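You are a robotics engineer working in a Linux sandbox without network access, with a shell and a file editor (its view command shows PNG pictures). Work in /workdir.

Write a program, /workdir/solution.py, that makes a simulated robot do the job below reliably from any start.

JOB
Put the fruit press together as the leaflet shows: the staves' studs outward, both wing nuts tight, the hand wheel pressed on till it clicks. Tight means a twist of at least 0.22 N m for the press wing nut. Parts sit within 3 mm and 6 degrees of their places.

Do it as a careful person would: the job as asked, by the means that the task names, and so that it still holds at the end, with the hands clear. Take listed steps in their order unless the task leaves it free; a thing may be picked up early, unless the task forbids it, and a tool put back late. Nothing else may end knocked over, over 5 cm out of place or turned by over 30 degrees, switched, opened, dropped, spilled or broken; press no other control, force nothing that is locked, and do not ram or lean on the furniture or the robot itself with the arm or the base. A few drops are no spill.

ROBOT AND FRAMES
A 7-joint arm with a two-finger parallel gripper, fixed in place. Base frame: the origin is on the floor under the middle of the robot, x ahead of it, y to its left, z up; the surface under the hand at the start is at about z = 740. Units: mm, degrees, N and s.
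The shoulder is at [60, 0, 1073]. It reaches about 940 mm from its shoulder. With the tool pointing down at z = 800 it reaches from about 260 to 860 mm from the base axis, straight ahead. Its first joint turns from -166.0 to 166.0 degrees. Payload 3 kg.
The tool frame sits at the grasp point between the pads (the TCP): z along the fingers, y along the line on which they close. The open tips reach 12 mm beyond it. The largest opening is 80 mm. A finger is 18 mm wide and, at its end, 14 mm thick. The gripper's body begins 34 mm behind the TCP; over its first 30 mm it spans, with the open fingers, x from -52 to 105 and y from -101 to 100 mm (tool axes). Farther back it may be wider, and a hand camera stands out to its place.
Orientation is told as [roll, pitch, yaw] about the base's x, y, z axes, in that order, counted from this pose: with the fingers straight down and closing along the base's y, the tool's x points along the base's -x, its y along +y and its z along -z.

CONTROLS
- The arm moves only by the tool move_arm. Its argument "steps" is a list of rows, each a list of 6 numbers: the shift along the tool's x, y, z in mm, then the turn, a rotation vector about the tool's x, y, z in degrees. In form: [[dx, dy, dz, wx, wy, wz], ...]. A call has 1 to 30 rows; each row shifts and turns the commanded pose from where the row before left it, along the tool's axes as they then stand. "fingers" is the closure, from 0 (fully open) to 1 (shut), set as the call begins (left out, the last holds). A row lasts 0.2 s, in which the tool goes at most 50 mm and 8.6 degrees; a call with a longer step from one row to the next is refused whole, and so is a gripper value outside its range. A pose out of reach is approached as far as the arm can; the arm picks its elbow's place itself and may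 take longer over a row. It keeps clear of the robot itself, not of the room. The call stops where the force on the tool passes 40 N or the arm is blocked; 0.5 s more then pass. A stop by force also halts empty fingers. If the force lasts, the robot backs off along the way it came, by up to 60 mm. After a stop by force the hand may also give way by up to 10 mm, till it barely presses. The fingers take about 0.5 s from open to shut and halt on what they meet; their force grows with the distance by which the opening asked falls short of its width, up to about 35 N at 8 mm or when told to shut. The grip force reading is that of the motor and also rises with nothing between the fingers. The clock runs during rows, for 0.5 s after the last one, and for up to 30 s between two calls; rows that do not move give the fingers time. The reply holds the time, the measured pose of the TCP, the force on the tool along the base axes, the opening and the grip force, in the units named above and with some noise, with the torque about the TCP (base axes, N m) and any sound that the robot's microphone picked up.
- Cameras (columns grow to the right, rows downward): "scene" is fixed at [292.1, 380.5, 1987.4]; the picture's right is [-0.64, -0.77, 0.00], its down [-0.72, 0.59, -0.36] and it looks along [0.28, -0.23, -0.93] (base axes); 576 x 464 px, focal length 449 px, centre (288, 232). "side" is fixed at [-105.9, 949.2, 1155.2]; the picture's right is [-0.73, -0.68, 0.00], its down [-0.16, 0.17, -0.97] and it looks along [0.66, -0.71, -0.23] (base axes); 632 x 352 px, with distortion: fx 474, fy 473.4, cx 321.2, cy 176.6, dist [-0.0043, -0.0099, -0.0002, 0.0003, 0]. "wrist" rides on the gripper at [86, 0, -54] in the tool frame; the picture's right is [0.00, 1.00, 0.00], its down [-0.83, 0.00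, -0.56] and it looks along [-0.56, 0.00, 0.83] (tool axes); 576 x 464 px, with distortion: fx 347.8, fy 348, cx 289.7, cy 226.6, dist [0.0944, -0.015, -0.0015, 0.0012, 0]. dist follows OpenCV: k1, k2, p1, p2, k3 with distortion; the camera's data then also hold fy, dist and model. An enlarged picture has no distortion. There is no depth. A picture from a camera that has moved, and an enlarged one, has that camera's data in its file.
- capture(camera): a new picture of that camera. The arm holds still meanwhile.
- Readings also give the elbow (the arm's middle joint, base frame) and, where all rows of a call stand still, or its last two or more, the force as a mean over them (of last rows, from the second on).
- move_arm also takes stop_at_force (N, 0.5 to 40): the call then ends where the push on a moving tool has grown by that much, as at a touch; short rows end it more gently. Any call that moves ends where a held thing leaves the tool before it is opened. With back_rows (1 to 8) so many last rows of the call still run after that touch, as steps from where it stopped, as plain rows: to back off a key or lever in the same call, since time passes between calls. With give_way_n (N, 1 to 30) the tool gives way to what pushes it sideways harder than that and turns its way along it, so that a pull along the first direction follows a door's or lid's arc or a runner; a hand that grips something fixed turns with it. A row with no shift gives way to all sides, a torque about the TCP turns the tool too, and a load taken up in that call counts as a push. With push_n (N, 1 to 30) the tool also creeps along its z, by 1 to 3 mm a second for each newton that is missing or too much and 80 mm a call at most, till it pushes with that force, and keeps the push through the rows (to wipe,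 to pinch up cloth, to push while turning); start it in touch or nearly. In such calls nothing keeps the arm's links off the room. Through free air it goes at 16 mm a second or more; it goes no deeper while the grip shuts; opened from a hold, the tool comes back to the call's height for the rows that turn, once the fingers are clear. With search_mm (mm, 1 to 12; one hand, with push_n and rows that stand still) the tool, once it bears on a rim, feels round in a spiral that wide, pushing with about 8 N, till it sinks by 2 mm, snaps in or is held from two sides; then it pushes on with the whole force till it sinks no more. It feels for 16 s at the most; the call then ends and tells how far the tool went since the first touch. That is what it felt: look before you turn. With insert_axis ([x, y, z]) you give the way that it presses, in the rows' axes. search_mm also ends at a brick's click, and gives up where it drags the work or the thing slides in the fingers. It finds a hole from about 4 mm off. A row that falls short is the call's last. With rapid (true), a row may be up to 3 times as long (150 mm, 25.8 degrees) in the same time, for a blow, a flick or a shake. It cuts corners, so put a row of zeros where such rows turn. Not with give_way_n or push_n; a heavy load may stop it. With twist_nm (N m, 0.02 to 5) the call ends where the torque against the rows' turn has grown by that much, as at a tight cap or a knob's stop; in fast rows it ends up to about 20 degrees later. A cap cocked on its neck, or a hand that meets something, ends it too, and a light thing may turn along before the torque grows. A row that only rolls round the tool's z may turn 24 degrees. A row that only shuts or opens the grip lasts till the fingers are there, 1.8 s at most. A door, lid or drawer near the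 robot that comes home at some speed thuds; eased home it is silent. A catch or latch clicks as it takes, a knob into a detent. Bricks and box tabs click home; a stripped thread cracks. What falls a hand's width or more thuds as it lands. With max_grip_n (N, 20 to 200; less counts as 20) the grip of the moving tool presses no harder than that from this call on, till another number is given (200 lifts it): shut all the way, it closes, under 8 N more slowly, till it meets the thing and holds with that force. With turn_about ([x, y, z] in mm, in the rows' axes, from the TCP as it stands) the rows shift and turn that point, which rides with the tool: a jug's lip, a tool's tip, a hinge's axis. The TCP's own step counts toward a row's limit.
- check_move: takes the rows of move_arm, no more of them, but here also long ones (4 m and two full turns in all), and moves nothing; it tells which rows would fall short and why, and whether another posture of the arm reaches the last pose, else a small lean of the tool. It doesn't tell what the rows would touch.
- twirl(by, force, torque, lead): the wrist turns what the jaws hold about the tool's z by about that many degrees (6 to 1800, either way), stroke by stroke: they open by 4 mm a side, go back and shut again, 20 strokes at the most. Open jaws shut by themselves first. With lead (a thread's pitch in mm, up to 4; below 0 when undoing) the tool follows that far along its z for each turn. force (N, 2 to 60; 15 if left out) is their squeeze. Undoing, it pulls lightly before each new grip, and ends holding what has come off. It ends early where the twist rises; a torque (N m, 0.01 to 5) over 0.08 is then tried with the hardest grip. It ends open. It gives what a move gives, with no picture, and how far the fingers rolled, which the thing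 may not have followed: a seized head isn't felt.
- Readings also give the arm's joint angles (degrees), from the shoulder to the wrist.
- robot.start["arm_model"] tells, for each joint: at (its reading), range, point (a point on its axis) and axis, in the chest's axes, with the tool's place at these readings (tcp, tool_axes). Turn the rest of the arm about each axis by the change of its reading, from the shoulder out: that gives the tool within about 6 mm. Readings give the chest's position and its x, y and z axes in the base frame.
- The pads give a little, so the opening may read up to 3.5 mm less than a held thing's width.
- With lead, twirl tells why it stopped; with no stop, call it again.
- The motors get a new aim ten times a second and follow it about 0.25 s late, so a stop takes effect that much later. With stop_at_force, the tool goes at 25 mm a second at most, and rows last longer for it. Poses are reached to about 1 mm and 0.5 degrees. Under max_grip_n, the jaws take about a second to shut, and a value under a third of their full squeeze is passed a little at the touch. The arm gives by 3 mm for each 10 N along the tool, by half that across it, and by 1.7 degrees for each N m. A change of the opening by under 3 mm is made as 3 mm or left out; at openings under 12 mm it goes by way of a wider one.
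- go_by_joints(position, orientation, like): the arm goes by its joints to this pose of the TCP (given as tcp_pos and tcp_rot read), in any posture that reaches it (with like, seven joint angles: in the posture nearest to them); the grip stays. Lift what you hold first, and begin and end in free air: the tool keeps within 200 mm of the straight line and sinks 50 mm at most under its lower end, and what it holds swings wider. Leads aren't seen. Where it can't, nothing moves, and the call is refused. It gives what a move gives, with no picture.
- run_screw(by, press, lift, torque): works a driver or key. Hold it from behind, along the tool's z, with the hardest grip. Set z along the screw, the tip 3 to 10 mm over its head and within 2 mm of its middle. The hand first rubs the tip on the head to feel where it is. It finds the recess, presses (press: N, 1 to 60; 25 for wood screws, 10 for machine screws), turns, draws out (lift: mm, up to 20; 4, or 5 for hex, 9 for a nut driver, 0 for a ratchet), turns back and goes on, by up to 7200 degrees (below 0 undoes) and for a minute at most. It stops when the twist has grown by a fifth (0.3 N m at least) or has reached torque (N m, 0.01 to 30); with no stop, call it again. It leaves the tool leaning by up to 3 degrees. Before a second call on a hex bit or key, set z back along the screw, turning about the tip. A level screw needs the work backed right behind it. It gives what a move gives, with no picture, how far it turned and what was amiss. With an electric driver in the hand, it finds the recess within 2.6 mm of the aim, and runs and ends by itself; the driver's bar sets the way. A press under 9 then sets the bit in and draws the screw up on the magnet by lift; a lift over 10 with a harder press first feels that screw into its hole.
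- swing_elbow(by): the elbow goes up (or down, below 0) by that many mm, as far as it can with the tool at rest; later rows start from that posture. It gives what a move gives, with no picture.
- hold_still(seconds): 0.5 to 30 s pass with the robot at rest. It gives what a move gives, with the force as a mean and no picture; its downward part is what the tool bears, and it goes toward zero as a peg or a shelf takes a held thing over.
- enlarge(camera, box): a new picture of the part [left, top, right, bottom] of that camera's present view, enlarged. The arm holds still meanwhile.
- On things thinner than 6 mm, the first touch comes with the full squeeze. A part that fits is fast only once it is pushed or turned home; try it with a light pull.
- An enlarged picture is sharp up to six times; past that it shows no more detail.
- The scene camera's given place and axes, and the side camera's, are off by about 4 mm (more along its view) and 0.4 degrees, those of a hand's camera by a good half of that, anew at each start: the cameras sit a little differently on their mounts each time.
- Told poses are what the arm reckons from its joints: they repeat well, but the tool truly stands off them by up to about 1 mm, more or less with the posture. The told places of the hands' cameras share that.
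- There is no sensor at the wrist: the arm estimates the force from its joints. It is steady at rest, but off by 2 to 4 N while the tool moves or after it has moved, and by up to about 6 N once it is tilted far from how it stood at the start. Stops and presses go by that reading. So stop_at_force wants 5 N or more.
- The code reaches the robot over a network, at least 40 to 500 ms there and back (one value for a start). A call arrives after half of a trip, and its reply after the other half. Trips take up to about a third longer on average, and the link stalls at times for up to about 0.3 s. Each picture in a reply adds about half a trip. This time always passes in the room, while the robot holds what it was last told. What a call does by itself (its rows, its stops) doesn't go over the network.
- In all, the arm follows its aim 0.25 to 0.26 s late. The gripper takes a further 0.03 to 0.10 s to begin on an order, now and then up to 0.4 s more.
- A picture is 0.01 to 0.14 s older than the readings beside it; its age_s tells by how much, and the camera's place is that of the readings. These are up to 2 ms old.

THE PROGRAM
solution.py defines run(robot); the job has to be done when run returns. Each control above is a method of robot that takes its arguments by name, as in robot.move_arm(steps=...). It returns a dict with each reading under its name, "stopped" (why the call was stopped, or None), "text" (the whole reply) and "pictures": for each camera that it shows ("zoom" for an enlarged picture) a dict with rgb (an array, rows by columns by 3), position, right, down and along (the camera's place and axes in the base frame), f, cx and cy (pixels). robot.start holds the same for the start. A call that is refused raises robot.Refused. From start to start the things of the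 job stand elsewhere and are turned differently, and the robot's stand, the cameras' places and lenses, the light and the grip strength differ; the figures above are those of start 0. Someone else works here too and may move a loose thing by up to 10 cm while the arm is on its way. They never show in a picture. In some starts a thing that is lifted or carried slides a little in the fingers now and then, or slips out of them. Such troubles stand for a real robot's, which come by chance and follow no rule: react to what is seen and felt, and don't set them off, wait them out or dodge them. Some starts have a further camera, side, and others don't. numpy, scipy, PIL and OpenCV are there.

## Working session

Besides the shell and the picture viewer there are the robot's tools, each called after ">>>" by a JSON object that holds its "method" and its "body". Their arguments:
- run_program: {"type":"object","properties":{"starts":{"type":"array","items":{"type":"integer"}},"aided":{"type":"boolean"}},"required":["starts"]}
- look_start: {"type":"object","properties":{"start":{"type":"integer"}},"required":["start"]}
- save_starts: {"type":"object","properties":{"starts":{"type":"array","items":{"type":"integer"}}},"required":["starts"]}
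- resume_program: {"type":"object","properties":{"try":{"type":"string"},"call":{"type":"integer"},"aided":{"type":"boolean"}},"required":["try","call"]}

Start 0 reads:
clock: 0.0
tcp_pos: [425.0, -162.3, 1135.6]
tcp_rot: [0.0, 0.1, 0.0]
force: [0.0, 0.0, 0.0]
wrist_torque: [0.0, 0.0, 0.0]
opening: 79.9
gripper_force: 0.1
joint angles: [-22.2, -28.5, -1.5, 137.6, -0.8, 71.0, -23.3]
elbow: [-13.2, 28.1, 1390.1]
chest position: [0.1, -0.0, 1073.1]
chest axes: [[1.0, 0.0004, 0.0], [-0.0004, 1.0, 0.0], [0.0, 0.0, 1.0]]
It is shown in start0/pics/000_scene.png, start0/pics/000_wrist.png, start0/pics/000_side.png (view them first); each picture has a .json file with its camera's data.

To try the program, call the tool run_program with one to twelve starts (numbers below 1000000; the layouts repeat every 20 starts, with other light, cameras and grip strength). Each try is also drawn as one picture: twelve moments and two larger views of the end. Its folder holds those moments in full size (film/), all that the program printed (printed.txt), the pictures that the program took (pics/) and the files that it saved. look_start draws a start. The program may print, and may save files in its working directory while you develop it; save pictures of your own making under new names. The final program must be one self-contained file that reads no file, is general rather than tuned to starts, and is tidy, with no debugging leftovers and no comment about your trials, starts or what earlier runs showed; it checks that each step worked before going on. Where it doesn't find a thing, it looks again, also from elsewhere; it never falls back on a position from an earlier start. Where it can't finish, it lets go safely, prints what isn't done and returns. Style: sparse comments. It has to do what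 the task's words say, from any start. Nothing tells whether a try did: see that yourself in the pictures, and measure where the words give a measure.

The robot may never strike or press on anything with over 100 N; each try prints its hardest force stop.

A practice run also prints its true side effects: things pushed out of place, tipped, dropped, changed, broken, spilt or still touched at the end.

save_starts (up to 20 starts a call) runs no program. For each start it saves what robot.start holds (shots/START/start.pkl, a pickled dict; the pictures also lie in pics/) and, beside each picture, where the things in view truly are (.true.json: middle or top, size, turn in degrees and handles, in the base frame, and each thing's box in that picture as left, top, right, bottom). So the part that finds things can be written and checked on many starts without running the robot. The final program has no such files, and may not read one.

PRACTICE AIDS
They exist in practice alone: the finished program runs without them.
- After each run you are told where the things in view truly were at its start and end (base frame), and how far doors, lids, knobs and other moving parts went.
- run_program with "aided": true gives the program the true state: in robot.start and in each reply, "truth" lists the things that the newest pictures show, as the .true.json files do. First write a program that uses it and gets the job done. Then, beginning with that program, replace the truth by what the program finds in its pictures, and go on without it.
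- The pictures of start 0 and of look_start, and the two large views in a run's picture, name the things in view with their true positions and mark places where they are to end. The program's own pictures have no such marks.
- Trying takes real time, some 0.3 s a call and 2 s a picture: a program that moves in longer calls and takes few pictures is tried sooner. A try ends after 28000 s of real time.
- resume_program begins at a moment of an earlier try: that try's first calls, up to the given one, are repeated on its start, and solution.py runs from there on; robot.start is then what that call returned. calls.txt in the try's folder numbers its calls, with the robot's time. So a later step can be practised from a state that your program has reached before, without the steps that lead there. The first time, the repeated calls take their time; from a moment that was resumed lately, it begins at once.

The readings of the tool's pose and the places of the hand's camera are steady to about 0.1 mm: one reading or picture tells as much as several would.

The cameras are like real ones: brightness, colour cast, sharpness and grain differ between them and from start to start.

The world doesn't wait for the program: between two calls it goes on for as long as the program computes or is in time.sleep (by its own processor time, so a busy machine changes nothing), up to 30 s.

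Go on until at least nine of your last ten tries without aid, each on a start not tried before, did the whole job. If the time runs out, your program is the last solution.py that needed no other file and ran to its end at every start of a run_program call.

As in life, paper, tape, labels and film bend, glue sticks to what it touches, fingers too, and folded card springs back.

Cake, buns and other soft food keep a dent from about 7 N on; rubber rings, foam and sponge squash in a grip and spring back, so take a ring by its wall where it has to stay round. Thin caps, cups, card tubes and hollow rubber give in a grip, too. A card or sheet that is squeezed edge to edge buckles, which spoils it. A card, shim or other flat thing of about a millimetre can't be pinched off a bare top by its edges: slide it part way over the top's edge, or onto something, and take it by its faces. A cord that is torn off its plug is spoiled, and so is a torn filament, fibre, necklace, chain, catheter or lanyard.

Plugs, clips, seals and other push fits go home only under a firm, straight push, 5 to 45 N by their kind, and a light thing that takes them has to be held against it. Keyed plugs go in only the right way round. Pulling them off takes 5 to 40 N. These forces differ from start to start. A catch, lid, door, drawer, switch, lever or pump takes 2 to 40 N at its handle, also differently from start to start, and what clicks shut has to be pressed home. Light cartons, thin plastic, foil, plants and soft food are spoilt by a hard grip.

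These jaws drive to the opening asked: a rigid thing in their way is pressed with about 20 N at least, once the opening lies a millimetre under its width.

```bash
cd /workdir && ls -laR . | head -50 && cat start0/pics/*.json; nproc; free -g; python3 -V
```

```text
.:
total 16
drwxr-xr-x  4 agent agent 4096 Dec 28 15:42 .
drwxr-xr-x 22 root  root  4096 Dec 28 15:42 ..
drwxr-xr-x  2 agent agent 4096 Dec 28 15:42 pics
drwxr-xr-x  3 agent agent 4096 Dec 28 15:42 start0

./pics:
total 8
drwxr-xr-x 2 agent agent 4096 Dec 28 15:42 .
drwxr-xr-x 4 agent agent 4096 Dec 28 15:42 ..

./start0:
total 12
drwxr-xr-x 3 agent agent 4096 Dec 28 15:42 .
drwxr-xr-x 4 agent agent 4096 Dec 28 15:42 ..
drwxr-xr-x 2 agent agent 4096 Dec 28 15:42 pics

./start0/pics:
total 1164
drwxr-xr-x 2 agent agent   4096 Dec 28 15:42 .
drwxr-xr-x 3 agent agent   4096 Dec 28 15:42 ..
-rw-r--r-- 1 agent agent    194 Jan  1  1970 000_scene.json
-rw-r--r-- 1 agent agent 474090 Jan  1  1970 000_scene.png
-rw-r--r-- 1 agent agent    275 Jan  1  1970 000_side.json
-rw-r--r-- 1 agent agent 355445 Jan  1  1970 000_side.png
-rw-r--r-- 1 agent agent    272 Jan  1  1970 000_wrist.json
-rw-r--r-- 1 agent agent 339595 Jan  1  1970 000_wrist.png
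{"position": [292.1, 380.5, 1987.4], "right": [-0.636, -0.7717, 0.0], "down": [-0.7208, 0.594, -0.3572], "along": [0.2757, -0.2272, -0.934], "f": 448.8, "cx": 288.0, "cy": 232.0, "age_s": 0.066}{"position": [-105.9, 949.2, 1155.2], "right": [-0.7296, -0.6839, 0.0], "down": [-0.16, 0.1707, -0.9722], "along": [0.6649, -0.7093, -0.234], "f": 474.0, "cx": 321.2, "cy": 176.6, "fy": 473.4, "dist": [-0.0043, -0.0099, -0.0002, 0.0003, 0], "model": "radial", "age_s": 0.061}{"position": [339.0, -162.8, 1191.7], "right": [-0.0019, 1.0, -0.0005], "down": [0.8278, 0.0018, 0.561], "along": [0.5611, 0.0007, -0.8278], "f": 347.8, "cx": 289.7, "cy": 226.6, "fy": 348.0, "dist": [0.0944, -0.015, -0.0015, 0.0012, 0], "model": "radial", "age_s": 0.013}2
               total        used        free      shared  buff/cache   available
Mem:               3           0           3           0           0           3
Swap:              0           0           0
Python 3.13.15
```

View /workdir/start0/pics/000_scene.png

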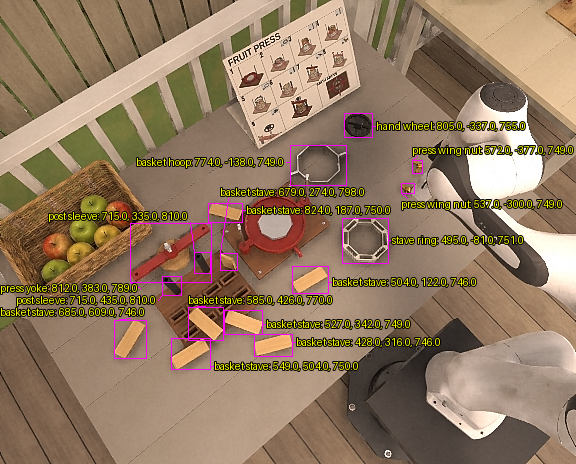

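View /workdir/start0/pics/000_wrist.png

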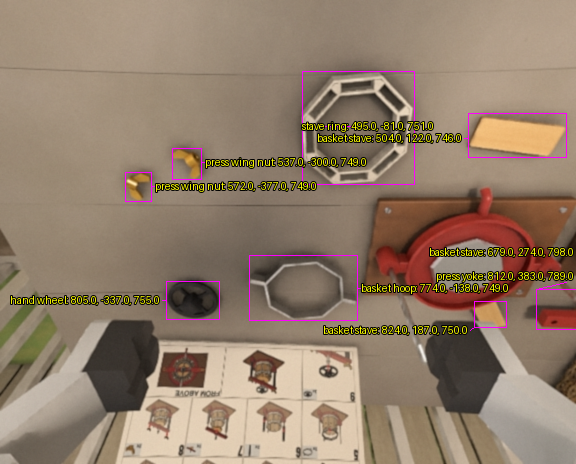

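View /workdir/start0/pics/000_side.png

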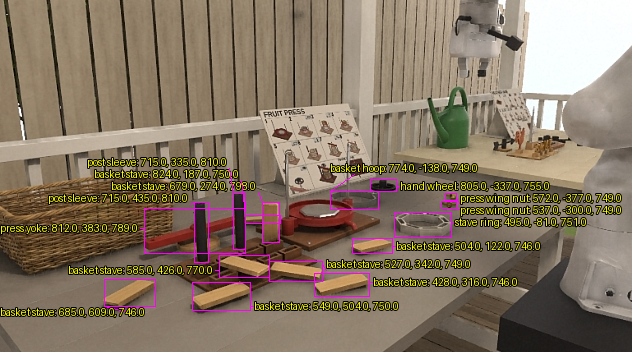

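>>> {"method": "save_starts", "body": {"starts": [0,1,2,3,4,5,6,7,8,9,10,11,12,13,14,15,16,17,18,19]}}

```text
shots/0: start.pkl, pics/000_scene.true.json, pics/000_wrist.true.json, pics/000_side.true.json
shots/1: start.pkl, pics/000_scene.true.json, pics/000_wrist.true.json, pics/000_side.true.json
shots/2: start.pkl, pics/000_scene.true.json, pics/000_wrist.true.json, pics/000_side.true.json
shots/3: start.pkl, pics/000_scene.true.json, pics/000_wrist.true.json, pics/000_side.true.json
shots/4: start.pkl, pics/000_scene.true.json, pics/000_wrist.true.json, pics/000_side.true.json
shots/5: start.pkl, pics/000_scene.true.json, pics/000_wrist.true.json, pics/000_side.true.json
shots/6: start.pkl, pics/000_scene.true.json, pics/000_wrist.true.json, pics/000_side.true.json
shots/7: start.pkl, pics/000_scene.true.json, pics/000_wrist.true.json, pics/000_side.true.json
shots/8: start.pkl, pics/000_scene.true.json, pics/000_wrist.true.json, pics/000_side.true.json
shots/9: start.pkl, pics/000_scene.true.json, pics/000_wrist.true.json, pics/000_side.true.json
shots/10: start.pkl, pics/000_scene.true.json, pics/000_wrist.true.json, pics/000_side.true.json
shots/11: start.pkl, pics/000_scene.true.json, pics/000_wrist.true.json, pics/000_side.true.json
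shots/12: start.pkl, pics/000_scene.true.json, pics/000_wrist.true.json, pics/000_side.true.json
shots/13: start.pkl, pics/000_scene.true.json, pics/000_wrist.true.json, pics/000_side.true.json
shots/14: start.pkl, pics/000_scene.true.json, pics/000_wrist.true.json, pics/000_side.true.json
shots/15: start.pkl, pics/000_scene.true.json, pics/000_wrist.true.json, pics/000_side.true.json
shots/16: start.pkl, pics/000_scene.true.json, pics/000_wrist.true.json, pics/000_side.true.json
shots/17: start.pkl, pics/000_scene.true.json, pics/000_wrist.true.json, pics/000_side.true.json
shots/18: start.pkl, pics/000_scene.true.json, pics/000_wrist.true.json, pics/000_side.true.json
shots/19: start.pkl, pics/000_scene.true.json, pics/000_wrist.true.json, pics/000_side.true.json
```

```bash
cd /workdir && ls shots shots/0 shots/0/pics; cat shots/0/pics/*scene*.true.json; python3 -c "
import pickle
d=pickle.load(open('shots/0/start.pkl','rb'))
for k,v in d.items():
    if k=='pictures':
        for c,p in v.items(): print(c,{a:(b if a!='rgb' else b.shape) for a,b in p.items()})
    else: print(k,repr(v)[:1500])
"; pip list 2>/dev/null
```

```text
shots:
0
1
10
11
12
13
14
15
16
17
18
19
2
3
4
5
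6
7
8
9

shots/0:
pics
start.pkl

shots/0/pics:
000_scene.json
000_scene.png
000_scene.true.json
000_side.json
000_side.png
000_side.true.json
000_wrist.json
000_wrist.png
000_wrist.true.json
{"time_s": 0.0, "things": [{"name": "stave ring", "centre": [495.0, -81.0, 751.0], "size": [142.0, 142.0, 22.0], "yaw": 162.0, "tilt": 0, "foot_top_z": [740.0, 762.0], "box": [342, 218, 388, 263]}, {"name": "basket stave", "centre": [549.0, 504.0, 750.0], "size": [36.0, 14.0, 100.0], "yaw": 173.0, "tilt": 90, "foot_top_z": [743.0, 757.0], "box": [171, 338, 210, 369]}, {"name": "basket stave", "centre": [685.0, 609.0, 746.0], "size": [36.0, 14.0, 100.0], "yaw": -154.0, "tilt": 86, "foot_top_z": [735.0, 756.0], "box": [114, 320, 146, 358]}, {"name": "basket stave", "centre": [585.0, 426.0, 770.0], "size": [36.0, 14.0, 100.0], "yaw": 102.0, "tilt": 90, "foot_top_z": [763.0, 777.0], "box": [188, 307, 223, 340]}, {"name": "basket stave", "centre": [527.0, 342.0, 749.0], "size": [36.0, 14.0, 100.0], "yaw": -59.0, "tilt": 94, "foot_top_z": [738.0, 760.0], "box": [224, 310, 262, 334]}, {"name": "basket stave", "centre": [679.0, 274.0, 798.0], "size": [36.0, 14.0, 100.0], "yaw": 30.0, "tilt": 0, "foot_top_z": [748.0, 848.0], "box": [220, 253, 237, 270]}, {"name": "basket stave", "centre": [824.0, 187.0, 750.0], "size": [36.0, 14.0, 100.0], "yaw": -58.0, "tilt": 82, "foot_top_z": [735.0, 765.0], "box": [208, 203, 242, 222]}, {"name": "basket stave", "centre": [504.0, 122.0, 746.0], "size": [36.0, 14.0, 100.0], "yaw": 173.0, "tilt": 86, "foot_top_z": [735.0, 756.0], "box": [292, 266, 328, 293]}, {"name": "basket stave", "centre": [428.0, 316.0, 746.0], "size": [36.0, 14.0, 100.0], "yaw": -25.0, "tilt": 86, "foot_top_z": [735.0, 756.0], "box": [254, 334, 292, 356]}, {"name": "basket hoop", "centre":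 [774.0, -138.0, 749.0], "size": [143.0, 192.0, 18.0], "yaw": 165.0, "tilt": 0, "foot_top_z": [740.0, 758.0], "box": [290, 145, 346, 185]}, {"name": "press yoke", "centre": [812.0, 383.0, 789.0], "size": [252.0, 98.0, 99.0], "yaw": -91.0, "tilt": 0, "foot_top_z": [740.0, 839.0], "box": [130, 223, 211, 282]}, {"name": "post sleeve", "centre": [715.0, 435.0, 810.0], "size": [22.0, 22.0, 125.0], "yaw": -90.0, "tilt": 0, "foot_top_z": [748.0, 873.0], "box": [162, 276, 181, 295]}, {"name": "post sleeve", "centre": [715.0, 335.0, 810.0], "size": [22.0, 22.0, 125.0], "yaw": -90.0, "tilt": 0, "foot_top_z": [748.0, 873.0], "box": [194, 252, 210, 273]}, {"name": "press wing nut", "centre": [572.0, -377.0, 749.0], "size": [44.0, 18.0, 25.0], "yaw": 149.0, "tilt": 90, "foot_top_z": [740.0, 758.0], "box": [412, 160, 422, 173]}, {"name": "press wing nut", "centre": [537.0, -300.0, 749.0], "size": [44.0, 18.0, 25.0], "yaw": 32.0, "tilt": 90, "foot_top_z": [740.0, 758.0], "box": [401, 183, 414, 193]}, {"name": "hand wheel", "centre": [805.0, -337.0, 755.0], "size": [90.0, 90.0, 30.0], "yaw": 32.0, "tilt": 0, "foot_top_z": [740.0, 770.0], "box": [344, 113, 372, 137]}]}stopped None
text 'clock: 0.0\ntcp_pos: [425.0, -162.3, 1135.6]\ntcp_rot: [0.0, 0.1, 0.0]\nforce: [0.0, 0.0, 0.0]\nwrist_torque: [0.0, 0.0, 0.0]\nopening: 79.9\ngripper_force: 0.1\njoint angles: [-22.2, -28.5, -1.5, 137.6, -0.8, 71.0, -23.3]\nelbow: [-13.2, 28.1, 1390.1]\nchest position: [0.1, -0.0, 1073.1]\nchest axes: [[1.0, 0.0004, 0.0], [-0.0004, 1.0, 0.0], [0.0, 0.0, 1.0]]'
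clock 0.0
tcp_pos [425.0, -162.3, 1135.6]
tcp_rot [0.0, 0.1, 0.0]
force [0.0, 0.0, 0.0]
wrist_torque [0.0, 0.0, 0.0]
opening 79.9
gripper_force 0.1
joint angles [-22.2, -28.5, -1.5, 137.6, -0.8, 71.0, -23.3]
elbow [-13.2, 28.1, 1390.1]
chest position [0.1, -0.0, 1073.1]
chest axes [[1.0, 0.0004, 0.0], [-0.0004, 1.0, 0.0], [0.0, 0.0, 1.0]]
scene {'position': array([ 292.1,  380.5, 1987.4]), 'right': array([-0.636 , -0.7717,  0.    ]), 'down': array([-0.7208,  0.594 , -0.3572]), 'along': array([ 0.2757, -0.2272, -0.934 ]), 'f': 448.8, 'cx': 288.0, 'cy': 232.0, 'age_s': 0.066, 'rgb': (464, 576, 3)}
wrist {'position': array([ 339. , -162.8, 1191.7]), 'right': array([-1.9e-03,  1.0e+00, -5.0e-04]), 'down': array([0.8278, 0.0018, 0.561 ]), 'along': array([ 5.611e-01,  7.000e-04, -8.278e-01]), 'f': 347.8, 'cx': 289.7, 'cy': 226.6, 'fy': 348.0, 'dist': array([ 0.0944, -0.015 , -0.0015,  0.0012,  0.    ]), 'model': 'radial', 'age_s': 0.013, 'rgb': (464, 576, 3)}
side {'position': array([-105.9,  949.2, 1155.2]), 'right': array([-0.7296, -0.6839,  0.    ]), 'down': array([-0.16  ,  0.1707, -0.9722]), 'along': array([ 0.6649, -0.7093, -0.234 ]), 'f': 474.0, 'cx': 321.2, 'cy': 176.6, 'fy': 473.4, 'dist': array([-0.0043, -0.0099, -0.0002,  0.0003,  0.    ]), 'model': 'radial', 'age_s': 0.061, 'rgb': (352, 632, 3)}
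arm_model {'at': [-22.23, -28.49, -1.52, 137.57, -0.8, 70.96, -23.29], 'range': [[-164.0, 164.0], [-99.0, 99.0], [-164.0, 164.0], [6.0, 174.0], [-164.0, 164.0], [-33.0, 179.0], [-209.0, 119.0]], 'point': [[60.0, 0.0, 0.0], [60.0, 0.0, 0.0], [-79.5, 57.0, 277.7], [-13.3, 27.6, 317.1], [344.3, -127.7, 269.5], [344.3, -127.7, 269.5], [425.0, -162.6, 162.4]], 'axis': [[0.0, 0.0, 1.0], [0.3784, 0.9256, 0.0], [-0.4415, 0.1805, 0.8789], [0.3998, 0.9165, 0.0126], [0.8679, -0.374, -0.327], [0.3956, 0.9184, -0.0006], [-0.001, -0.0003, -1.0]], 'slides': [False, False, False, False, False, False, False], 'tcp': [424.9, -162.6, 62.4], 'tool_axes': [[-1.0, 0.0002, 0.001], [0.0002, 1.0, -0.0003], [-0.001, -0.0003, -1.0]]}
```

```bash
cd /workdir && cat > solution.py <<'E'
def run(robot):
    robot.enlarge(camera="scene", box=[215,0,375,140])
    robot.enlarge(camera="side", box=[250,95,370,195])
    robot.enlarge(camera="scene", box=[200,170,340,300])
    robot.enlarge(camera="scene", box=[110,210,280,380])
    robot.enlarge(camera="side", box=[130,140,390,320])
    r=robot.enlarge(camera="wrist", box=[110,330,370,464])
    print(r['text'])
    print(r.keys())
E
python3 -c "import cv2,scipy,numpy,PIL;print(cv2.__version__,scipy.__version__,numpy.__version__,PIL.__version__)"; python3 -c "import matplotlib" ; python3 -c "import torch"; python3 -c "import sklearn"; which gcc g++ cc
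```

```text
4.12.0 1.16.1 2.3.5 12.3.0Traceback (most recent call last):
  File "<string>", line 1, in <module>
    import matplotlib
ModuleNotFoundError: No module named 'matplotlib'
Traceback (most recent call last):
  File "<string>", line 1, in <module>
    import torch
ModuleNotFoundError: No module named 'torch'
Traceback (most recent call last):
  File "<string>", line 1, in <module>
    import sklearn
ModuleNotFoundError: No module named 'sklearn'
which: no gcc in (/usr/local/sbin:/usr/local/bin:/usr/sbin:/usr/bin:/sbin:/bin)
which: no g++ in (/usr/local/sbin:/usr/local/bin:/usr/sbin:/usr/bin:/sbin:/bin)
which: no cc in (/usr/local/sbin:/usr/local/bin:/usr/sbin:/usr/bin:/sbin:/bin)
```

>>> {"method": "run_program", "body": {"starts": [0], "aided": true}}

```text
start 0: the program ran to its end; ended at 2 s after 6 calls; force stops 0; side effects: none; picture: runs/002_start0/film.png
truly, at the start (base frame, mm): stave ring middle [495.0, -81.0, 751.0], turned 162.0 degrees; basket stave middle [549.0, 504.0, 750.0], turned 173.0 degrees; basket stave middle [685.0, 609.0, 746.0], turned -154.0 degrees; basket stave middle [585.0, 426.0, 770.0], turned 102.0 degrees; basket stave middle [527.0, 342.0, 749.0], turned -59.0 degrees; basket stave middle [679.0, 274.0, 798.0], turned 30.0 degrees; basket stave middle [824.0, 187.0, 750.0], turned -58.0 degrees; basket stave middle [504.0, 122.0, 746.0], turned 173.0 degrees; basket stave middle [428.0, 316.0, 746.0], turned -25.0 degrees; basket hoop middle [774.0, -138.0, 749.0], turned 165.0 degrees; press yoke middle [812.0, 383.0, 789.0], turned -91.0 degrees; post sleeve middle [715.0, 435.0, 810.0], turned -90.0 degrees; post sleeve middle [715.0, 335.0, 810.0], turned -90.0 degrees; press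 wing nut middle [572.0, -377.0, 749.0], turned 149.0 degrees; press wing nut middle [537.0, -300.0, 749.0], turned 32.0 degrees; hand wheel middle [805.0, -337.0, 755.0], turned 32.0 degrees
truly, at the end (base frame, mm): stave ring middle [495.0, -81.0, 751.0], turned 162.0 degrees; basket stave middle [549.0, 504.0, 750.0], turned 173.0 degrees; basket stave middle [685.0, 609.0, 746.0], turned -154.0 degrees; basket stave middle [585.0, 426.0, 770.0], turned 102.0 degrees; basket stave middle [527.0, 342.0, 749.0], turned -59.0 degrees; basket stave middle [679.0, 274.0, 798.0], turned 30.0 degrees; basket stave middle [824.0, 187.0, 750.0], turned -58.0 degrees; basket stave middle [504.0, 122.0, 746.0], turned 173.0 degrees; basket stave middle [428.0, 316.0, 746.0], turned -25.0 degrees; basket hoop middle [774.0, -138.0, 749.0], turned 165.0 degrees; press yoke middle [812.0, 383.0, 789.0], turned -91.0 degrees; post sleeve middle [715.0, 435.0, 810.0], turned -90.0 degrees; post sleeve middle [715.0, 335.0, 810.0], turned -90.0 degrees; press wing nut middle [572.0, -377.0, 749.0], turned 149.0 degrees; press wing nut middle [537.0, -300.0, 749.0], turned 32.0 degrees; hand wheel middle [805.0, -337.0, 755.0], turned 32.0 degrees
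2.27 times; it has an f, cx and cy of its own
dict_keys(['stopped', 'text', '2.27 times; it has an f, cx and cy of its own', 'truth', 'pictures'])
```

```bash
cd /workdir && ls -R runs/002_start0; cat runs/002_start0/calls.txt; cat runs/002_start0/pics/001*json
```

```text
runs/002_start0:
calls.txt
film
film.png
pics
printed.txt
solution.py

runs/002_start0/film:
00_0s.png
01_0s.png
02_0s.png
03_0s.png
04_0s.png
05_0s.png
06_2s.png
07_2s.png
08_2s.png
09_2s.png
10_2s.png
11_2s.png

runs/002_start0/pics:
000_scene.json
000_scene.png
000_side.json
000_side.png
000_wrist.json
000_wrist.png
001_zoom.json
001_zoom.png
002_zoom.json
002_zoom.png
003_zoom.json
003_zoom.png
004_zoom.json
004_zoom.png
005_zoom.json
005_zoom.png
006_zoom.json
006_zoom.png
1 0.2 s enlarge
2 0.6 s enlarge
3 0.9 s enlarge
4 1.3 s enlarge
5 1.7 s enlarge
6 2.1 s enlarge
{"position": [292.1, 380.5, 1987.4], "right": [-0.636, -0.7717, 0.0], "down": [-0.7208, 0.594, -0.3572], "along": [0.2757, -0.2272, -0.934], "f": 1487.4, "cx": 264.8, "cy": 768.9, "age_s": 0.092}
```

View /workdir/runs/002_start0/pics/001_zoom.png

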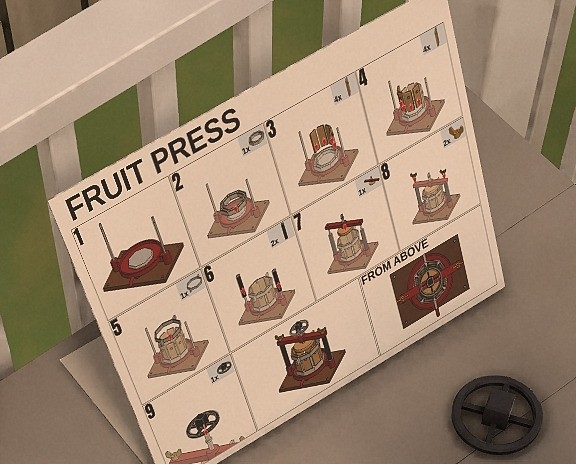

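View /workdir/runs/002_start0/pics/003_zoom.png

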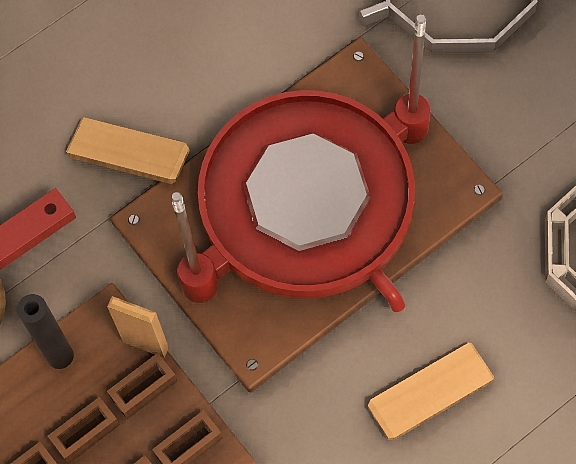

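View /workdir/runs/002_start0/pics/004_zoom.png

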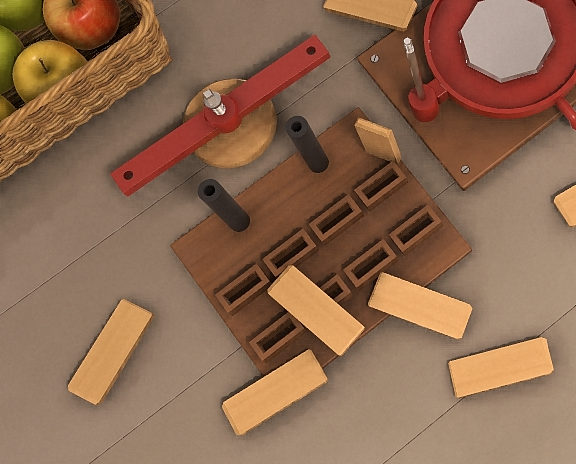

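View /workdir/runs/002_start0/pics/005_zoom.png

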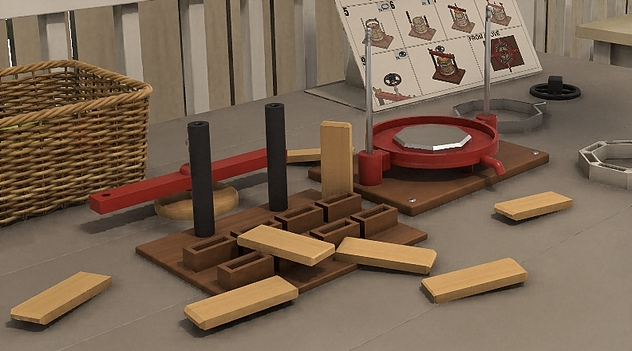

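View /workdir/runs/002_start0/film.png

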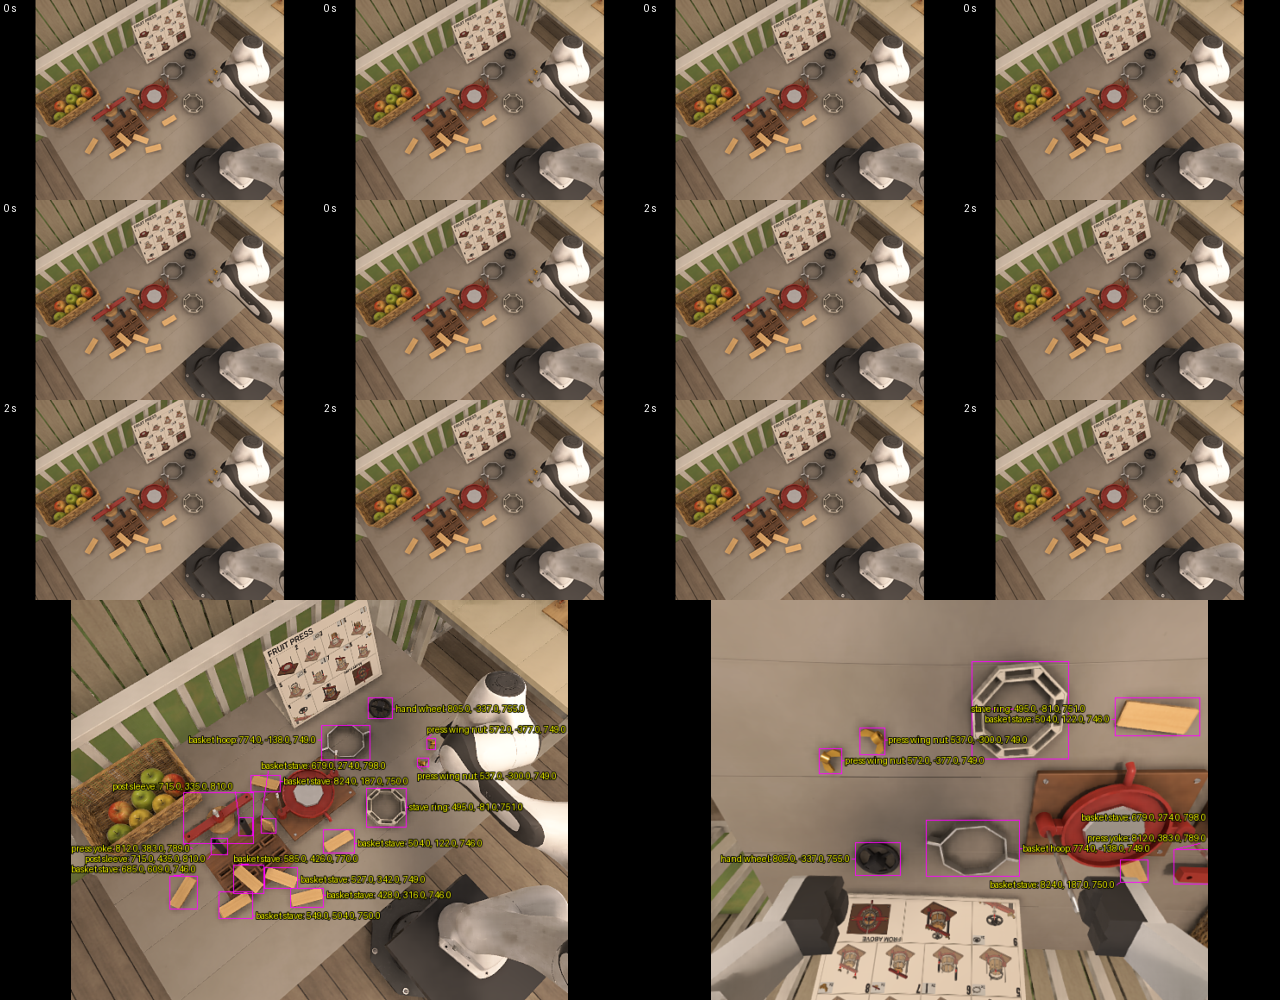

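```bash
cd /workdir && python3 -c "
import json,pickle
for s in range(20):
    T={}
    for c in ['scene','wrist','side']:
        try: t=json.load(open(f'shots/{s}/pics/000_{c}.true.json'))['things']
        except: continue
        for x in t: T[(x['name'],tuple(x['centre']))]=x
    d=pickle.load(open(f'shots/{s}/start.pkl','rb'))
    print('==',s,d['tcp_pos'],d['tcp_rot'],list(d['pictures']),d['chest position'])
    print('   '+'; '.join(f\"{x['name'].split()[-1]} {[int(v) for v in x['centre']]} y{int(x['yaw'])} t{x['tilt']}\" for x in T.values()).replace(', ',','))
"
python3 -c "
from PIL import Image
W=Image.new('RGB',(576*3,464*2))
for i,s in enumerate([1,2,3,4,5,6]):
    W.paste(Image.open(f'/workdir/shots/{s}/pics/000_scene.png').resize((576,464)),(576*(i%3),464*(i//3)))
W.save('/tmp/a.png')"
```

```text
== 0 [425.0, -162.3, 1135.6] [0.0, 0.1, 0.0] ['scene', 'wrist', 'side'] [0.1, -0.0, 1073.1]
   ring [495,-81,751] y162 t0; stave [549,504,750] y173 t90; stave [685,609,746] y-154 t86; stave [585,426,770] y102 t90; stave [527,342,749] y-59 t94; stave [679,274,798] y30 t0; stave [824,187,750] y-58 t82; stave [504,122,746] y173 t86; stave [428,316,746] y-25 t86; hoop [774,-138,749] y165 t0; yoke [812,383,789] y-91 t0; sleeve [715,435,810] y-90 t0; sleeve [715,335,810] y-90 t0; nut [572,-377,749] y149 t90; nut [537,-300,749] y32 t90; wheel [805,-337,755] y32 t0
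== 1 [401.8, 336.8, 1144.2] [0.1, -0.1, 0.1] ['scene', 'wrist', 'side'] [0.0, -0.1, 1072.7]
   ring [625,-227,751] y-90 t0; stave [606,326,798] y-83 t0; stave [688,166,755] y138 t91; stave [744,395,750] y73 t95; stave [407,138,746] y7 t86; stave [414,319,746] y-135 t86; stave [566,472,746] y49 t86; stave [586,437,759] y113 t79; stave [807,70,746] y-2 t86; hoop [800,-248,749] y2 t0; yoke [825,270,789] y-90 t0; sleeve [715,335,810] y-90 t0; sleeve [715,235,810] y-90 t0; nut [393,-150,749] y-168 t90; nut [483,-408,749] y-115 t90; wheel [685,-434,755] y9 t0
== 2 [542.3, -102.6, 1170.3] [0.0, 0.0, 0.0] ['scene', 'wrist', 'side'] [0.0, -0.1, 1073.1]
   ring [453,-140,751] y-15 t0; stave [564,488,746] y52 t86; stave [500,342,746] y85 t85; stave [465,223,746] y-92 t86; stave [546,-6,790] y170 t0; stave [550,199,754] y-6 t86; stave [914,124,746] y-154 t86; stave [699,189,754] y26 t86; stave [500,93,746] y-68 t86; hoop [750,-275,749] y-177 t0; yoke [812,270,789] y-87 t0; sleeve [715,335,810] y-90 t0; sleeve [715,235,810] y-90 t0; nut [573,-360,749] y-138 t90; nut [475,-326,749] y115 t90; wheel [748,-464,755] y-1 t0
== 3 [349.1, 337.2, 1111.7] [0.0, 0.0, 0.0] ['scene', 'wrist', 'side'] [0.1, 0.2, 1073.1]
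   ring [518,-154,751] y-159 t0; stave [633,531,748] y106 t89; stave [506,236,746] y51 t86; stave [497,113,746] y0 t86; stave [388,236,746] y65 t86; stave [366,434,746] y19 t86; stave [732,268,754] y32 t87; stave [824,155,746] y26 t86; stave [523,479,747] y5 t88; hoop [779,-180,749] y-24 t0; yoke [825,370,789] y-90 t0; sleeve [715,435,810] y-90 t0; sleeve [715,335,810] y-90 t0; nut [643,-354,749] y-83 t90; nut [510,-310,749] y61 t90; wheel [796,-406,755] y60 t0
== 4 [378.6, -116.5, 1140.3] [0.0, 0.0, 0.0] ['scene', 'wrist', 'side'] [0.0, 0.2, 1072.9]
   ring [507,-191,751] y-62 t0; stave [722,502,752] y-62 t81; stave [561,226,750] y104 t81; stave [645,538,747] y-45 t86; stave [806,152,751] y38 t98; stave [621,363,798] y73 t0; stave [541,154,746] y139 t86; stave [487,389,746] y-16 t86; stave [857,215,746] y179 t86; hoop [790,-161,749] y0 t0; yoke [818,424,789] y89 t0; sleeve [715,435,810] y-90 t0; sleeve [715,335,810] y-90 t0; nut [661,-239,749] y53 t90; nut [545,-42,749] y51 t90; wheel [732,-395,755] y75 t0
== 5 [386.5, -129.8, 1113.3] [0.0, 0.0, 0.0] ['scene', 'wrist', 'side'] [0.0, 0.0, 1073.1]
   ring [396,-82,751] y81 t0; stave [733,363,748] y10 t89; stave [425,120,746] y59 t86; stave [854,91,746] y14 t86; stave [555,194,747] y-7 t90; stave [507,472,756] y118 t75; stave [628,211,761] y175 t90; stave [706,523,750] y163 t90; stave [542,544,749] y158 t94; hoop [778,-134,749] y-90 t0; yoke [825,370,789] y-90 t0; sleeve [690,461,810] y-92 t0; sleeve [687,361,810] y-92 t0; nut [535,-301,749] y-73 t90; nut [535,20,749] y54 t90; wheel [754,-412,755] y168 t0
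== 6 [418.7, -300.5, 1162.6] [0.0, 0.0, 0.0] ['scene', 'wrist', 'side'] [-0.0, -0.1, 1073.0]
   ring [439,84,751] y-142 t0; stave [545,486,752] y-21 t83; stave [611,302,798] y-65 t0; stave [821,176,746] y-168 t86; stave [487,275,746] y-109 t86; stave [711,479,754] y135 t86; stave [887,114,746] y-14 t86; stave [810,101,751] y-138 t82; stave [731,283,750] y129 t90; hoop [726,-136,749] y-83 t0; yoke [825,370,789] y-90 t0; sleeve [715,435,810] y-90 t0; sleeve [715,335,810] y-90 t0; nut [442,-178,749] y2 t90; nut [573,-141,749] y-88 t90; wheel [722,-317,755] y124 t0
== 7 [440.7, -253.8, 1133.4] [0.0, 0.0, 0.0] ['scene', 'wrist', 'side'] [-0.0, -0.0, 1072.9]
   ring [429,23,751] y143 t0; stave [585,545,746] y-94 t86; stave [472,289,746] y5 t86; stave [662,315,776] y-84 t116; stave [644,250,754] y99 t91; stave [509,422,747] y76 t85; stave [559,310,798] y-150 t0; stave [570,236,753] y26 t87; stave [869,57,746] y40 t86; hoop [742,-200,749] y-174 t0; yoke [812,363,789] y-88 t0; sleeve [715,435,810] y-90 t0; sleeve [716,335,810] y-90 t0; nut [535,-155,749] y39 t90; nut [424,-273,749] y-109 t90; wheel [799,-415,755] y17 t0
== 8 [437.9, -205.5, 1080.2] [0.0, 0.0, 0.0] ['scene', 'wrist', 'side'] [-0.1, 0.0, 1073.1]
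   ring [557,-235,751] y60 t0; stave [462,253,749] y-63 t93; stave [771,209,746] y-175 t86; stave [528,107,746] y-29 t86; stave [602,278,775] y-104 t90; stave [742,373,759] y-25 t92; stave [726,388,747] y-97 t84; stave [839,225,746] y91 t86; stave [586,356,798] y78 t0; hoop [782,-244,749] y97 t0; yoke [956,121,789] y-173 t0; sleeve [667,360,810] y-94 t0; sleeve [660,260,810] y-94 t0; nut [825,-399,749] y-69 t90; nut [752,-373,749] y67 t90; wheel [571,-412,755] y-120 t0
== 9 [435.3, 269.1, 1151.2] [0.0, 0.0, 0.0] ['scene', 'wrist', 'side'] [-0.1, -0.0, 1073.0]
   ring [506,92,751] y95 t0; stave [552,469,755] y-4 t90; stave [727,309,748] y96 t90; stave [449,234,746] y180 t86; stave [552,412,765] y-19 t77; stave [385,466,746] y-28 t86; stave [534,305,747] y50 t88; stave [688,609,746] y-73 t86; stave [874,222,746] y102 t86; hoop [780,-122,749] y-1 t0; yoke [825,420,789] y-90 t0; sleeve [715,485,810] y-90 t0; sleeve [715,385,810] y-90 t0; nut [627,-223,749] y179 t90; nut [644,-294,749] y-52 t90; wheel [590,-77,755] y-134 t0
== 10 [403.0, 78.6, 1165.4] [0.0, 0.1, -0.1] ['scene', 'wrist', 'side'] [-0.1, 0.1, 1073.0]
   ring [625,-71,751] y-3 t0; stave [534,391,752] y161 t81; stave [706,371,753] y-48 t87; stave [477,235,746] y95 t86; stave [585,695,746] y-135 t86; stave [432,568,746] y167 t86; stave [674,653,790] y-141 t0; stave [424,325,746] y174 t86; stave [456,159,746] y-93 t86; hoop [837,-92,749] y0 t0; yoke [825,497,789] y-90 t0; sleeve [715,535,810] y-90 t0; sleeve [715,435,810] y-90 t0; nut [438,-13,749] y53 t90; nut [399,92,749] y31 t90; wheel [768,-283,755] y136 t0
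== 11 [417.0, 133.6, 1152.7] [0.0, 0.0, 0.0] ['scene', 'wrist', 'side'] [0.1, -0.1, 1072.9]
   ring [547,-272,751] y-80 t0; stave [650,208,759] y-85 t90; stave [836,252,746] y-7 t86; stave [686,558,746] y90 t86; stave [821,132,746] y-157 t86; stave [500,293,758] y125 t90; stave [474,356,746] y75 t86; stave [707,430,753] y-36 t84; stave [565,-14,751] y-61 t98; hoop [778,-200,749] y4 t0; yoke [811,445,789] y-90 t0; sleeve [715,385,810] y-90 t0; sleeve [715,285,810] y-90 t0; nut [594,-422,749] y-4 t90; nut [498,-93,749] y-89 t90; wheel [767,-389,755] y139 t0
== 12 [552.0, 6.2, 1151.6] [0.0, 0.0, 0.0] ['scene', 'wrist', 'side'] [0.1, 0.2, 1073.2]
   ring [464,6,751] y-121 t0; stave [553,533,754] y-170 t86; stave [528,452,749] y-124 t94; stave [515,158,746] y-75 t86; stave [429,258,746] y75 t86; stave [510,328,747] y45 t87; stave [508,642,746] y-67 t86; stave [579,260,750] y175 t90; stave [824,106,750] y-103 t81; hoop [797,-126,749] y-4 t0; yoke [821,444,789] y-89 t0; sleeve [715,485,810] y-90 t0; sleeve [715,385,810] y-90 t0; nut [429,-133,749] y118 t90; nut [475,-200,749] y-65 t90; wheel [641,-218,755] y1 t0
== 13 [436.0, -245.6, 1091.3] [0.0, 0.0, 0.0] ['scene', 'wrist', 'side'] [0.0, -0.0, 1073.1]
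   ring [258,-378,751] y48 t0; stave [684,-77,750] y153 t94; stave [626,-107,751] y11 t79; stave [449,-198,746] y-162 t86; stave [800,-244,753] y-66 t82; stave [641,-290,754] y52 t91; stave [934,-110,746] y-24 t86; stave [748,-516,746] y-165 t86; stave [642,-563,746] y-12 t86; hoop [480,-638,749] y-149 t0; yoke [845,-322,789] y-135 t0; sleeve [813,-198,810] y-135 t0; sleeve [742,-269,810] y-135 t0; nut [113,-518,749] y-41 t90; nut [160,-751,749] y-8 t90; wheel [249,-639,755] y-123 t0
== 14 [398.9, 97.6, 1138.2] [0.1, -0.1, 0.0] ['scene', 'wrist', 'side'] [-0.0, 0.0, 1072.9]
   ring [376,-140,751] y-18 t0; stave [432,309,746] y57 t86; stave [681,278,766] y-21 t94; stave [473,452,746] y-66 t86; stave [532,-20,746] y4 t86; stave [816,437,746] y31 t86; stave [610,439,799] y0 t0; stave [441,73,746] y-14 t86; stave [530,110,746] y151 t86; hoop [768,-144,749] y149 t0; yoke [896,170,789] y-105 t0; sleeve [715,435,810] y-90 t0; sleeve [715,335,810] y-90 t0; nut [620,-156,749] y-116 t90; nut [467,-286,749] y5 t90; wheel [702,-383,755] y86 t0
== 15 [401.1, 167.5, 1083.7] [0.0, 0.0, 0.0] ['scene', 'wrist', 'side'] [-0.1, 0.1, 1073.0]
   ring [509,-107,751] y23 t0; stave [531,388,749] y-169 t92; stave [683,498,750] y-162 t90; stave [841,184,746] y-33 t86; stave [391,389,746] y-78 t86; stave [567,200,750] y-152 t95; stave [621,543,747] y-24 t85; stave [460,523,746] y150 t86; stave [455,197,746] y152 t86; hoop [750,-188,749] y8 t0; yoke [819,384,789] y-91 t0; sleeve [715,435,810] y-90 t0; sleeve [715,335,810] y-90 t0; nut [575,-242,749] y-18 t90; nut [630,-371,749] y165 t90; wheel [834,5,755] y74 t0
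== 16 [477.2, 87.3, 1178.6] [0.0, 0.0, 0.0] ['scene', 'wrist', 'side'] [0.0, 0.2, 1072.9]
   ring [472,-19,751] y-56 t0; stave [453,340,746] y-94 t86; stave [520,268,747] y155 t87; stave [857,42,746] y135 t86; stave [549,119,790] y25 t0; stave [558,269,765] y-29 t78; stave [681,453,746] y110 t86; stave [383,144,746] y-176 t86; stave [832,123,746] y-13 t86; hoop [721,-249,749] y174 t0; yoke [817,292,789] y-90 t0; sleeve [715,335,810] y-90 t0; sleeve [715,235,810] y-90 t0; nut [755,-537,749] y45 t90; nut [588,-218,749] y-166 t90; wheel [760,-421,755] y-78 t0
== 17 [435.5, 185.4, 1100.7] [0.0, 0.1, 0.0] ['scene', 'wrist', 'side'] [0.1, -0.0, 1073.0]
   ring [464,64,751] y-7 t0; stave [792,495,746] y-39 t86; stave [443,256,752] y-41 t90; stave [469,509,746] y-55 t86; stave [614,587,746] y17 t86; stave [518,351,747] y10 t87; stave [509,232,746] y87 t86; stave [721,500,752] y-59 t81; stave [842,393,746] y-173 t86; hoop [776,-163,749] y-5 t0; yoke [899,190,789] y127 t0; sleeve [715,435,810] y-90 t0; sleeve [715,335,810] y-90 t0; nut [422,-301,749] y-94 t90; nut [550,-316,749] y-61 t90; wheel [724,-333,755] y7 t0
== 18 [501.1, 54.2, 1102.4] [0.0, 0.0, 0.0] ['scene', 'wrist', 'side'] [0.1, 0.1, 1072.9]
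   ring [478,-342,751] y-4 t0; stave [706,102,752] y-106 t80; stave [755,256,751] y-19 t92; stave [620,60,746] y99 t86; stave [466,-85,746] y159 t86; stave [567,-45,751] y-122 t98; stave [930,19,746] y-94 t86; stave [499,206,746] y9 t87; stave [437,128,746] y-2 t86; hoop [746,-333,749] y-78 t0; yoke [825,170,789] y-90 t0; sleeve [698,278,810] y-90 t0; sleeve [698,178,810] y-90 t0; nut [784,-461,749] y15 t90; nut [482,-569,749] y-73 t90; wheel [724,-566,755] y153 t0
== 19 [458.1, 180.9, 1169.7] [0.0, 0.0, 0.0] ['scene', 'wrist', 'side'] [0.0, 0.1, 1073.2]
   ring [456,44,751] y55 t0; stave [546,355,749] y50 t90; stave [500,289,746] y86 t86; stave [584,688,746] y-104 t86; stave [547,209,746] y150 t86; stave [678,354,748] y90 t89; stave [623,488,798] y-103 t0; stave [894,253,746] y4 t86; stave [525,559,751] y90 t79; hoop [711,-53,749] y4 t0; yoke [825,470,789] y-90 t0; sleeve [715,535,810] y-90 t0; sleeve [715,435,810] y-90 t0; nut [845,-92,749] y-74 t90; nut [398,-197,749] y116 t90; wheel [687,-308,755] y77 t0
```

View /tmp/a.png

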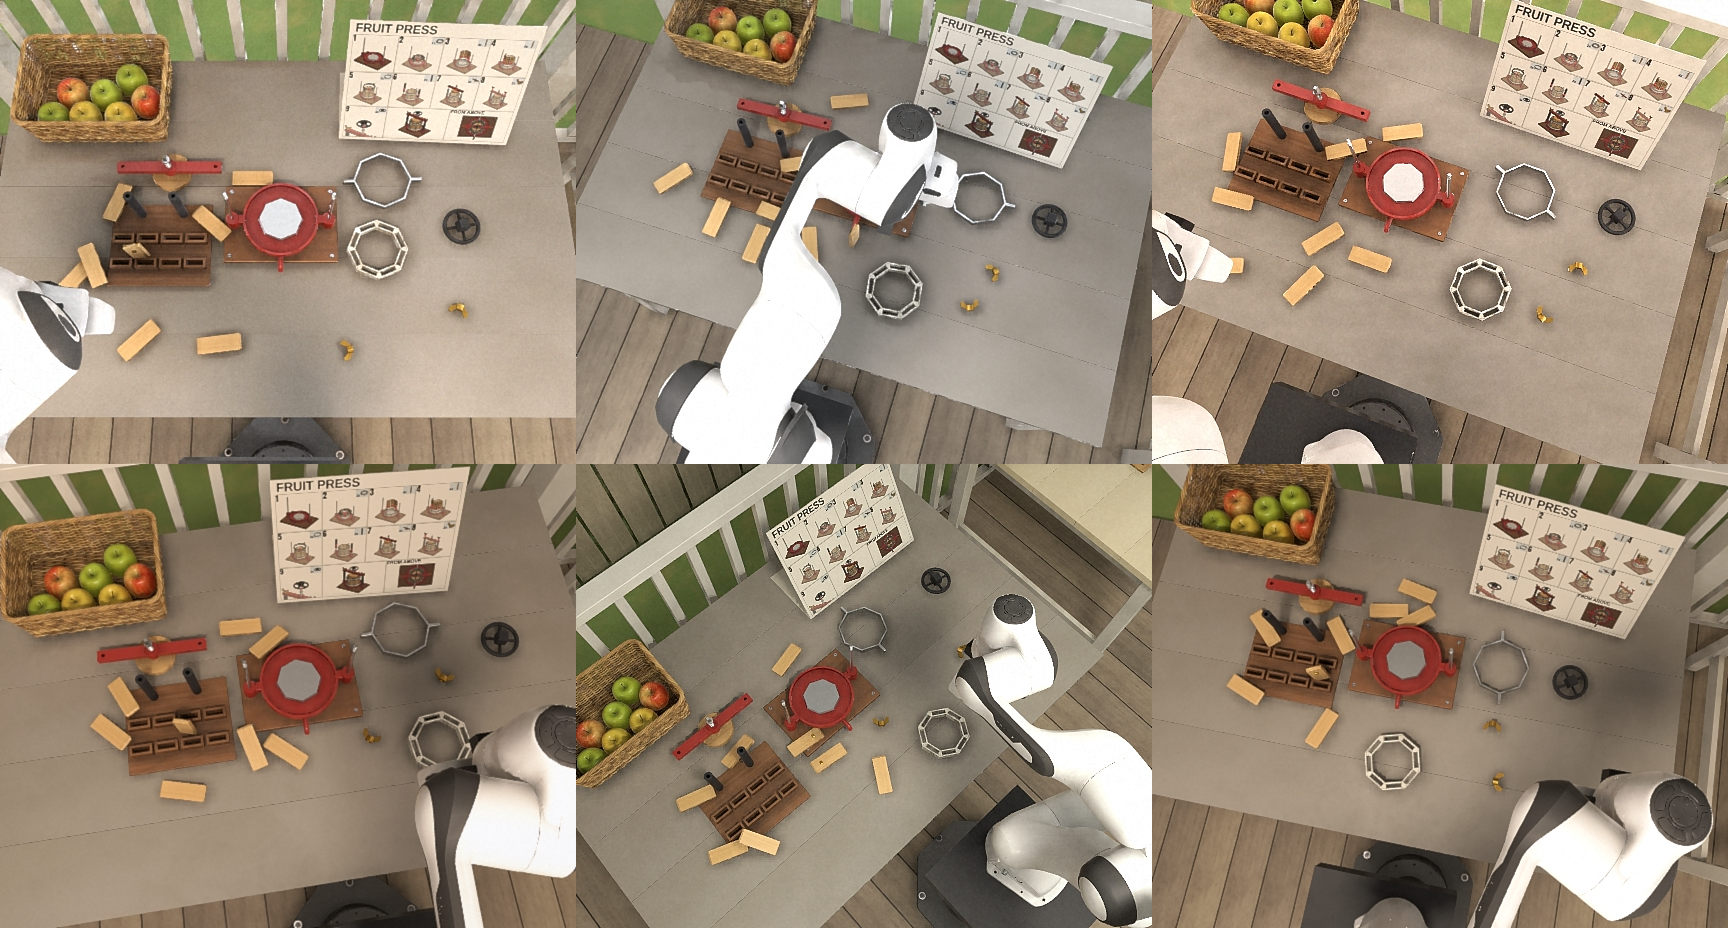

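```bash
mkdir -p /workdir/dev && cd /workdir && cat > dev/lib0.py <<'E'
import time, pickle
import numpy as np
from scipy.spatial.transform import Rotation as Rot
R0=np.diag([-1.,1,-1])
def Rof(rpy): return Rot.from_euler('xyz',rpy,degrees=True).as_matrix()@R0
def rz(a): return Rot.from_euler('z',a,degrees=True).as_matrix()
def ry(a): return Rot.from_euler('y',a,degrees=True).as_matrix()
def rx(a): return Rot.from_euler('x',a,degrees=True).as_matrix()
class A:
    def __init__(s,robot):
        s.r=robot; s.take(robot.start)
    def take(s,d):
        s.d=d; s.p=np.array(d['tcp_pos'],float); s.R=Rof(d['tcp_rot']); return d
    def rows(s,p,R,v=45,w=8):
        p=np.array(p,float)
        rv=Rot.from_matrix(s.R.T@R).as_rotvec(degrees=True)
        n=int(max(1,np.ceil(np.linalg.norm(p-s.p)/v),np.ceil(np.linalg.norm(rv)/w)))
        out=[];Rc=s.R.copy()
        for i in range(n):
            out.append([*(Rc.T@(p-s.p)/n),*(rv/n)]); Rc=Rc@Rot.from_rotvec(rv/n,degrees=True).as_matrix()
        return [[float(x) for x in r] for r in out]
    def go(s,p,R=None,v=45,w=8,extra=0,**k):
        R=s.R if R is None else R
        rows=s.rows(p,R,v,w)+[[0]*6]*extra
        t=time.time()
        for i in range(0,len(rows),30):
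            d=s.take(s.r.move_arm(steps=rows[i:i+30],**k))
            if d['stopped']: break
        print('go',np.round(p,1),'err',np.round(s.p-p,1),np.round(Rot.from_matrix(R.T@s.R).as_rotvec(degrees=True),1),'F',d['force'],'op',d['opening'],'stop',d['stopped'],list(d.get('pictures',{})),'t %.1f'%(time.time()-t),'clk',d['clock'])
        return d
    def view(s,target,dist,yaw,tilt=0):
        # camera axis tilted by tilt from vertical
        R=rz(yaw)@ry(34-tilt)@R0
        c=np.array(target,float)-R@np.array([-.56,0,.83])*dist
        return s.go(c-R@np.array([86,0,-54.]),R)
E
cat dev/lib0.py > solution.py; cat >> solution.py <<'E'
def run(robot):
    a=A(robot)
    d=a.view([690,100,770],330,0,0); print(d['text']); print(d.keys())
    t=time.time(); robot.enlarge(camera='wrist',box=[130,90,450,360]); print(time.time()-t)
    a.view([495,-81,755],220,0,0)
    a.view([495,-81,755],230,0,35)
    a.view([774,-138,750],260,0,20)
    a.view([805,-337,755],200,0,20)
    a.view([555,-340,750],180,0,10)
    a.go([500,-200,1100],R0)
    a.view([1000,-230,850],300,0,60)
    for b in ([120,60,300,200],[280,60,460,200],[120,180,300,320],[280,180,460,320]): robot.enlarge(camera='wrist',box=b)
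    a.go([500,100,1100],R0)
    a.view([812,383,800],300,0,35)
    a.view([640,380,770],300,0,5)
    t=time.time(); d=robot.hold_still(seconds=0.5); print(time.time()-t); print(d['text'])
    t=time.time(); d=robot.check_move(steps=[[-300,0,100,0,0,0]]); print(time.time()-t); print(d['text'])
E
```

```text
(no output)
```

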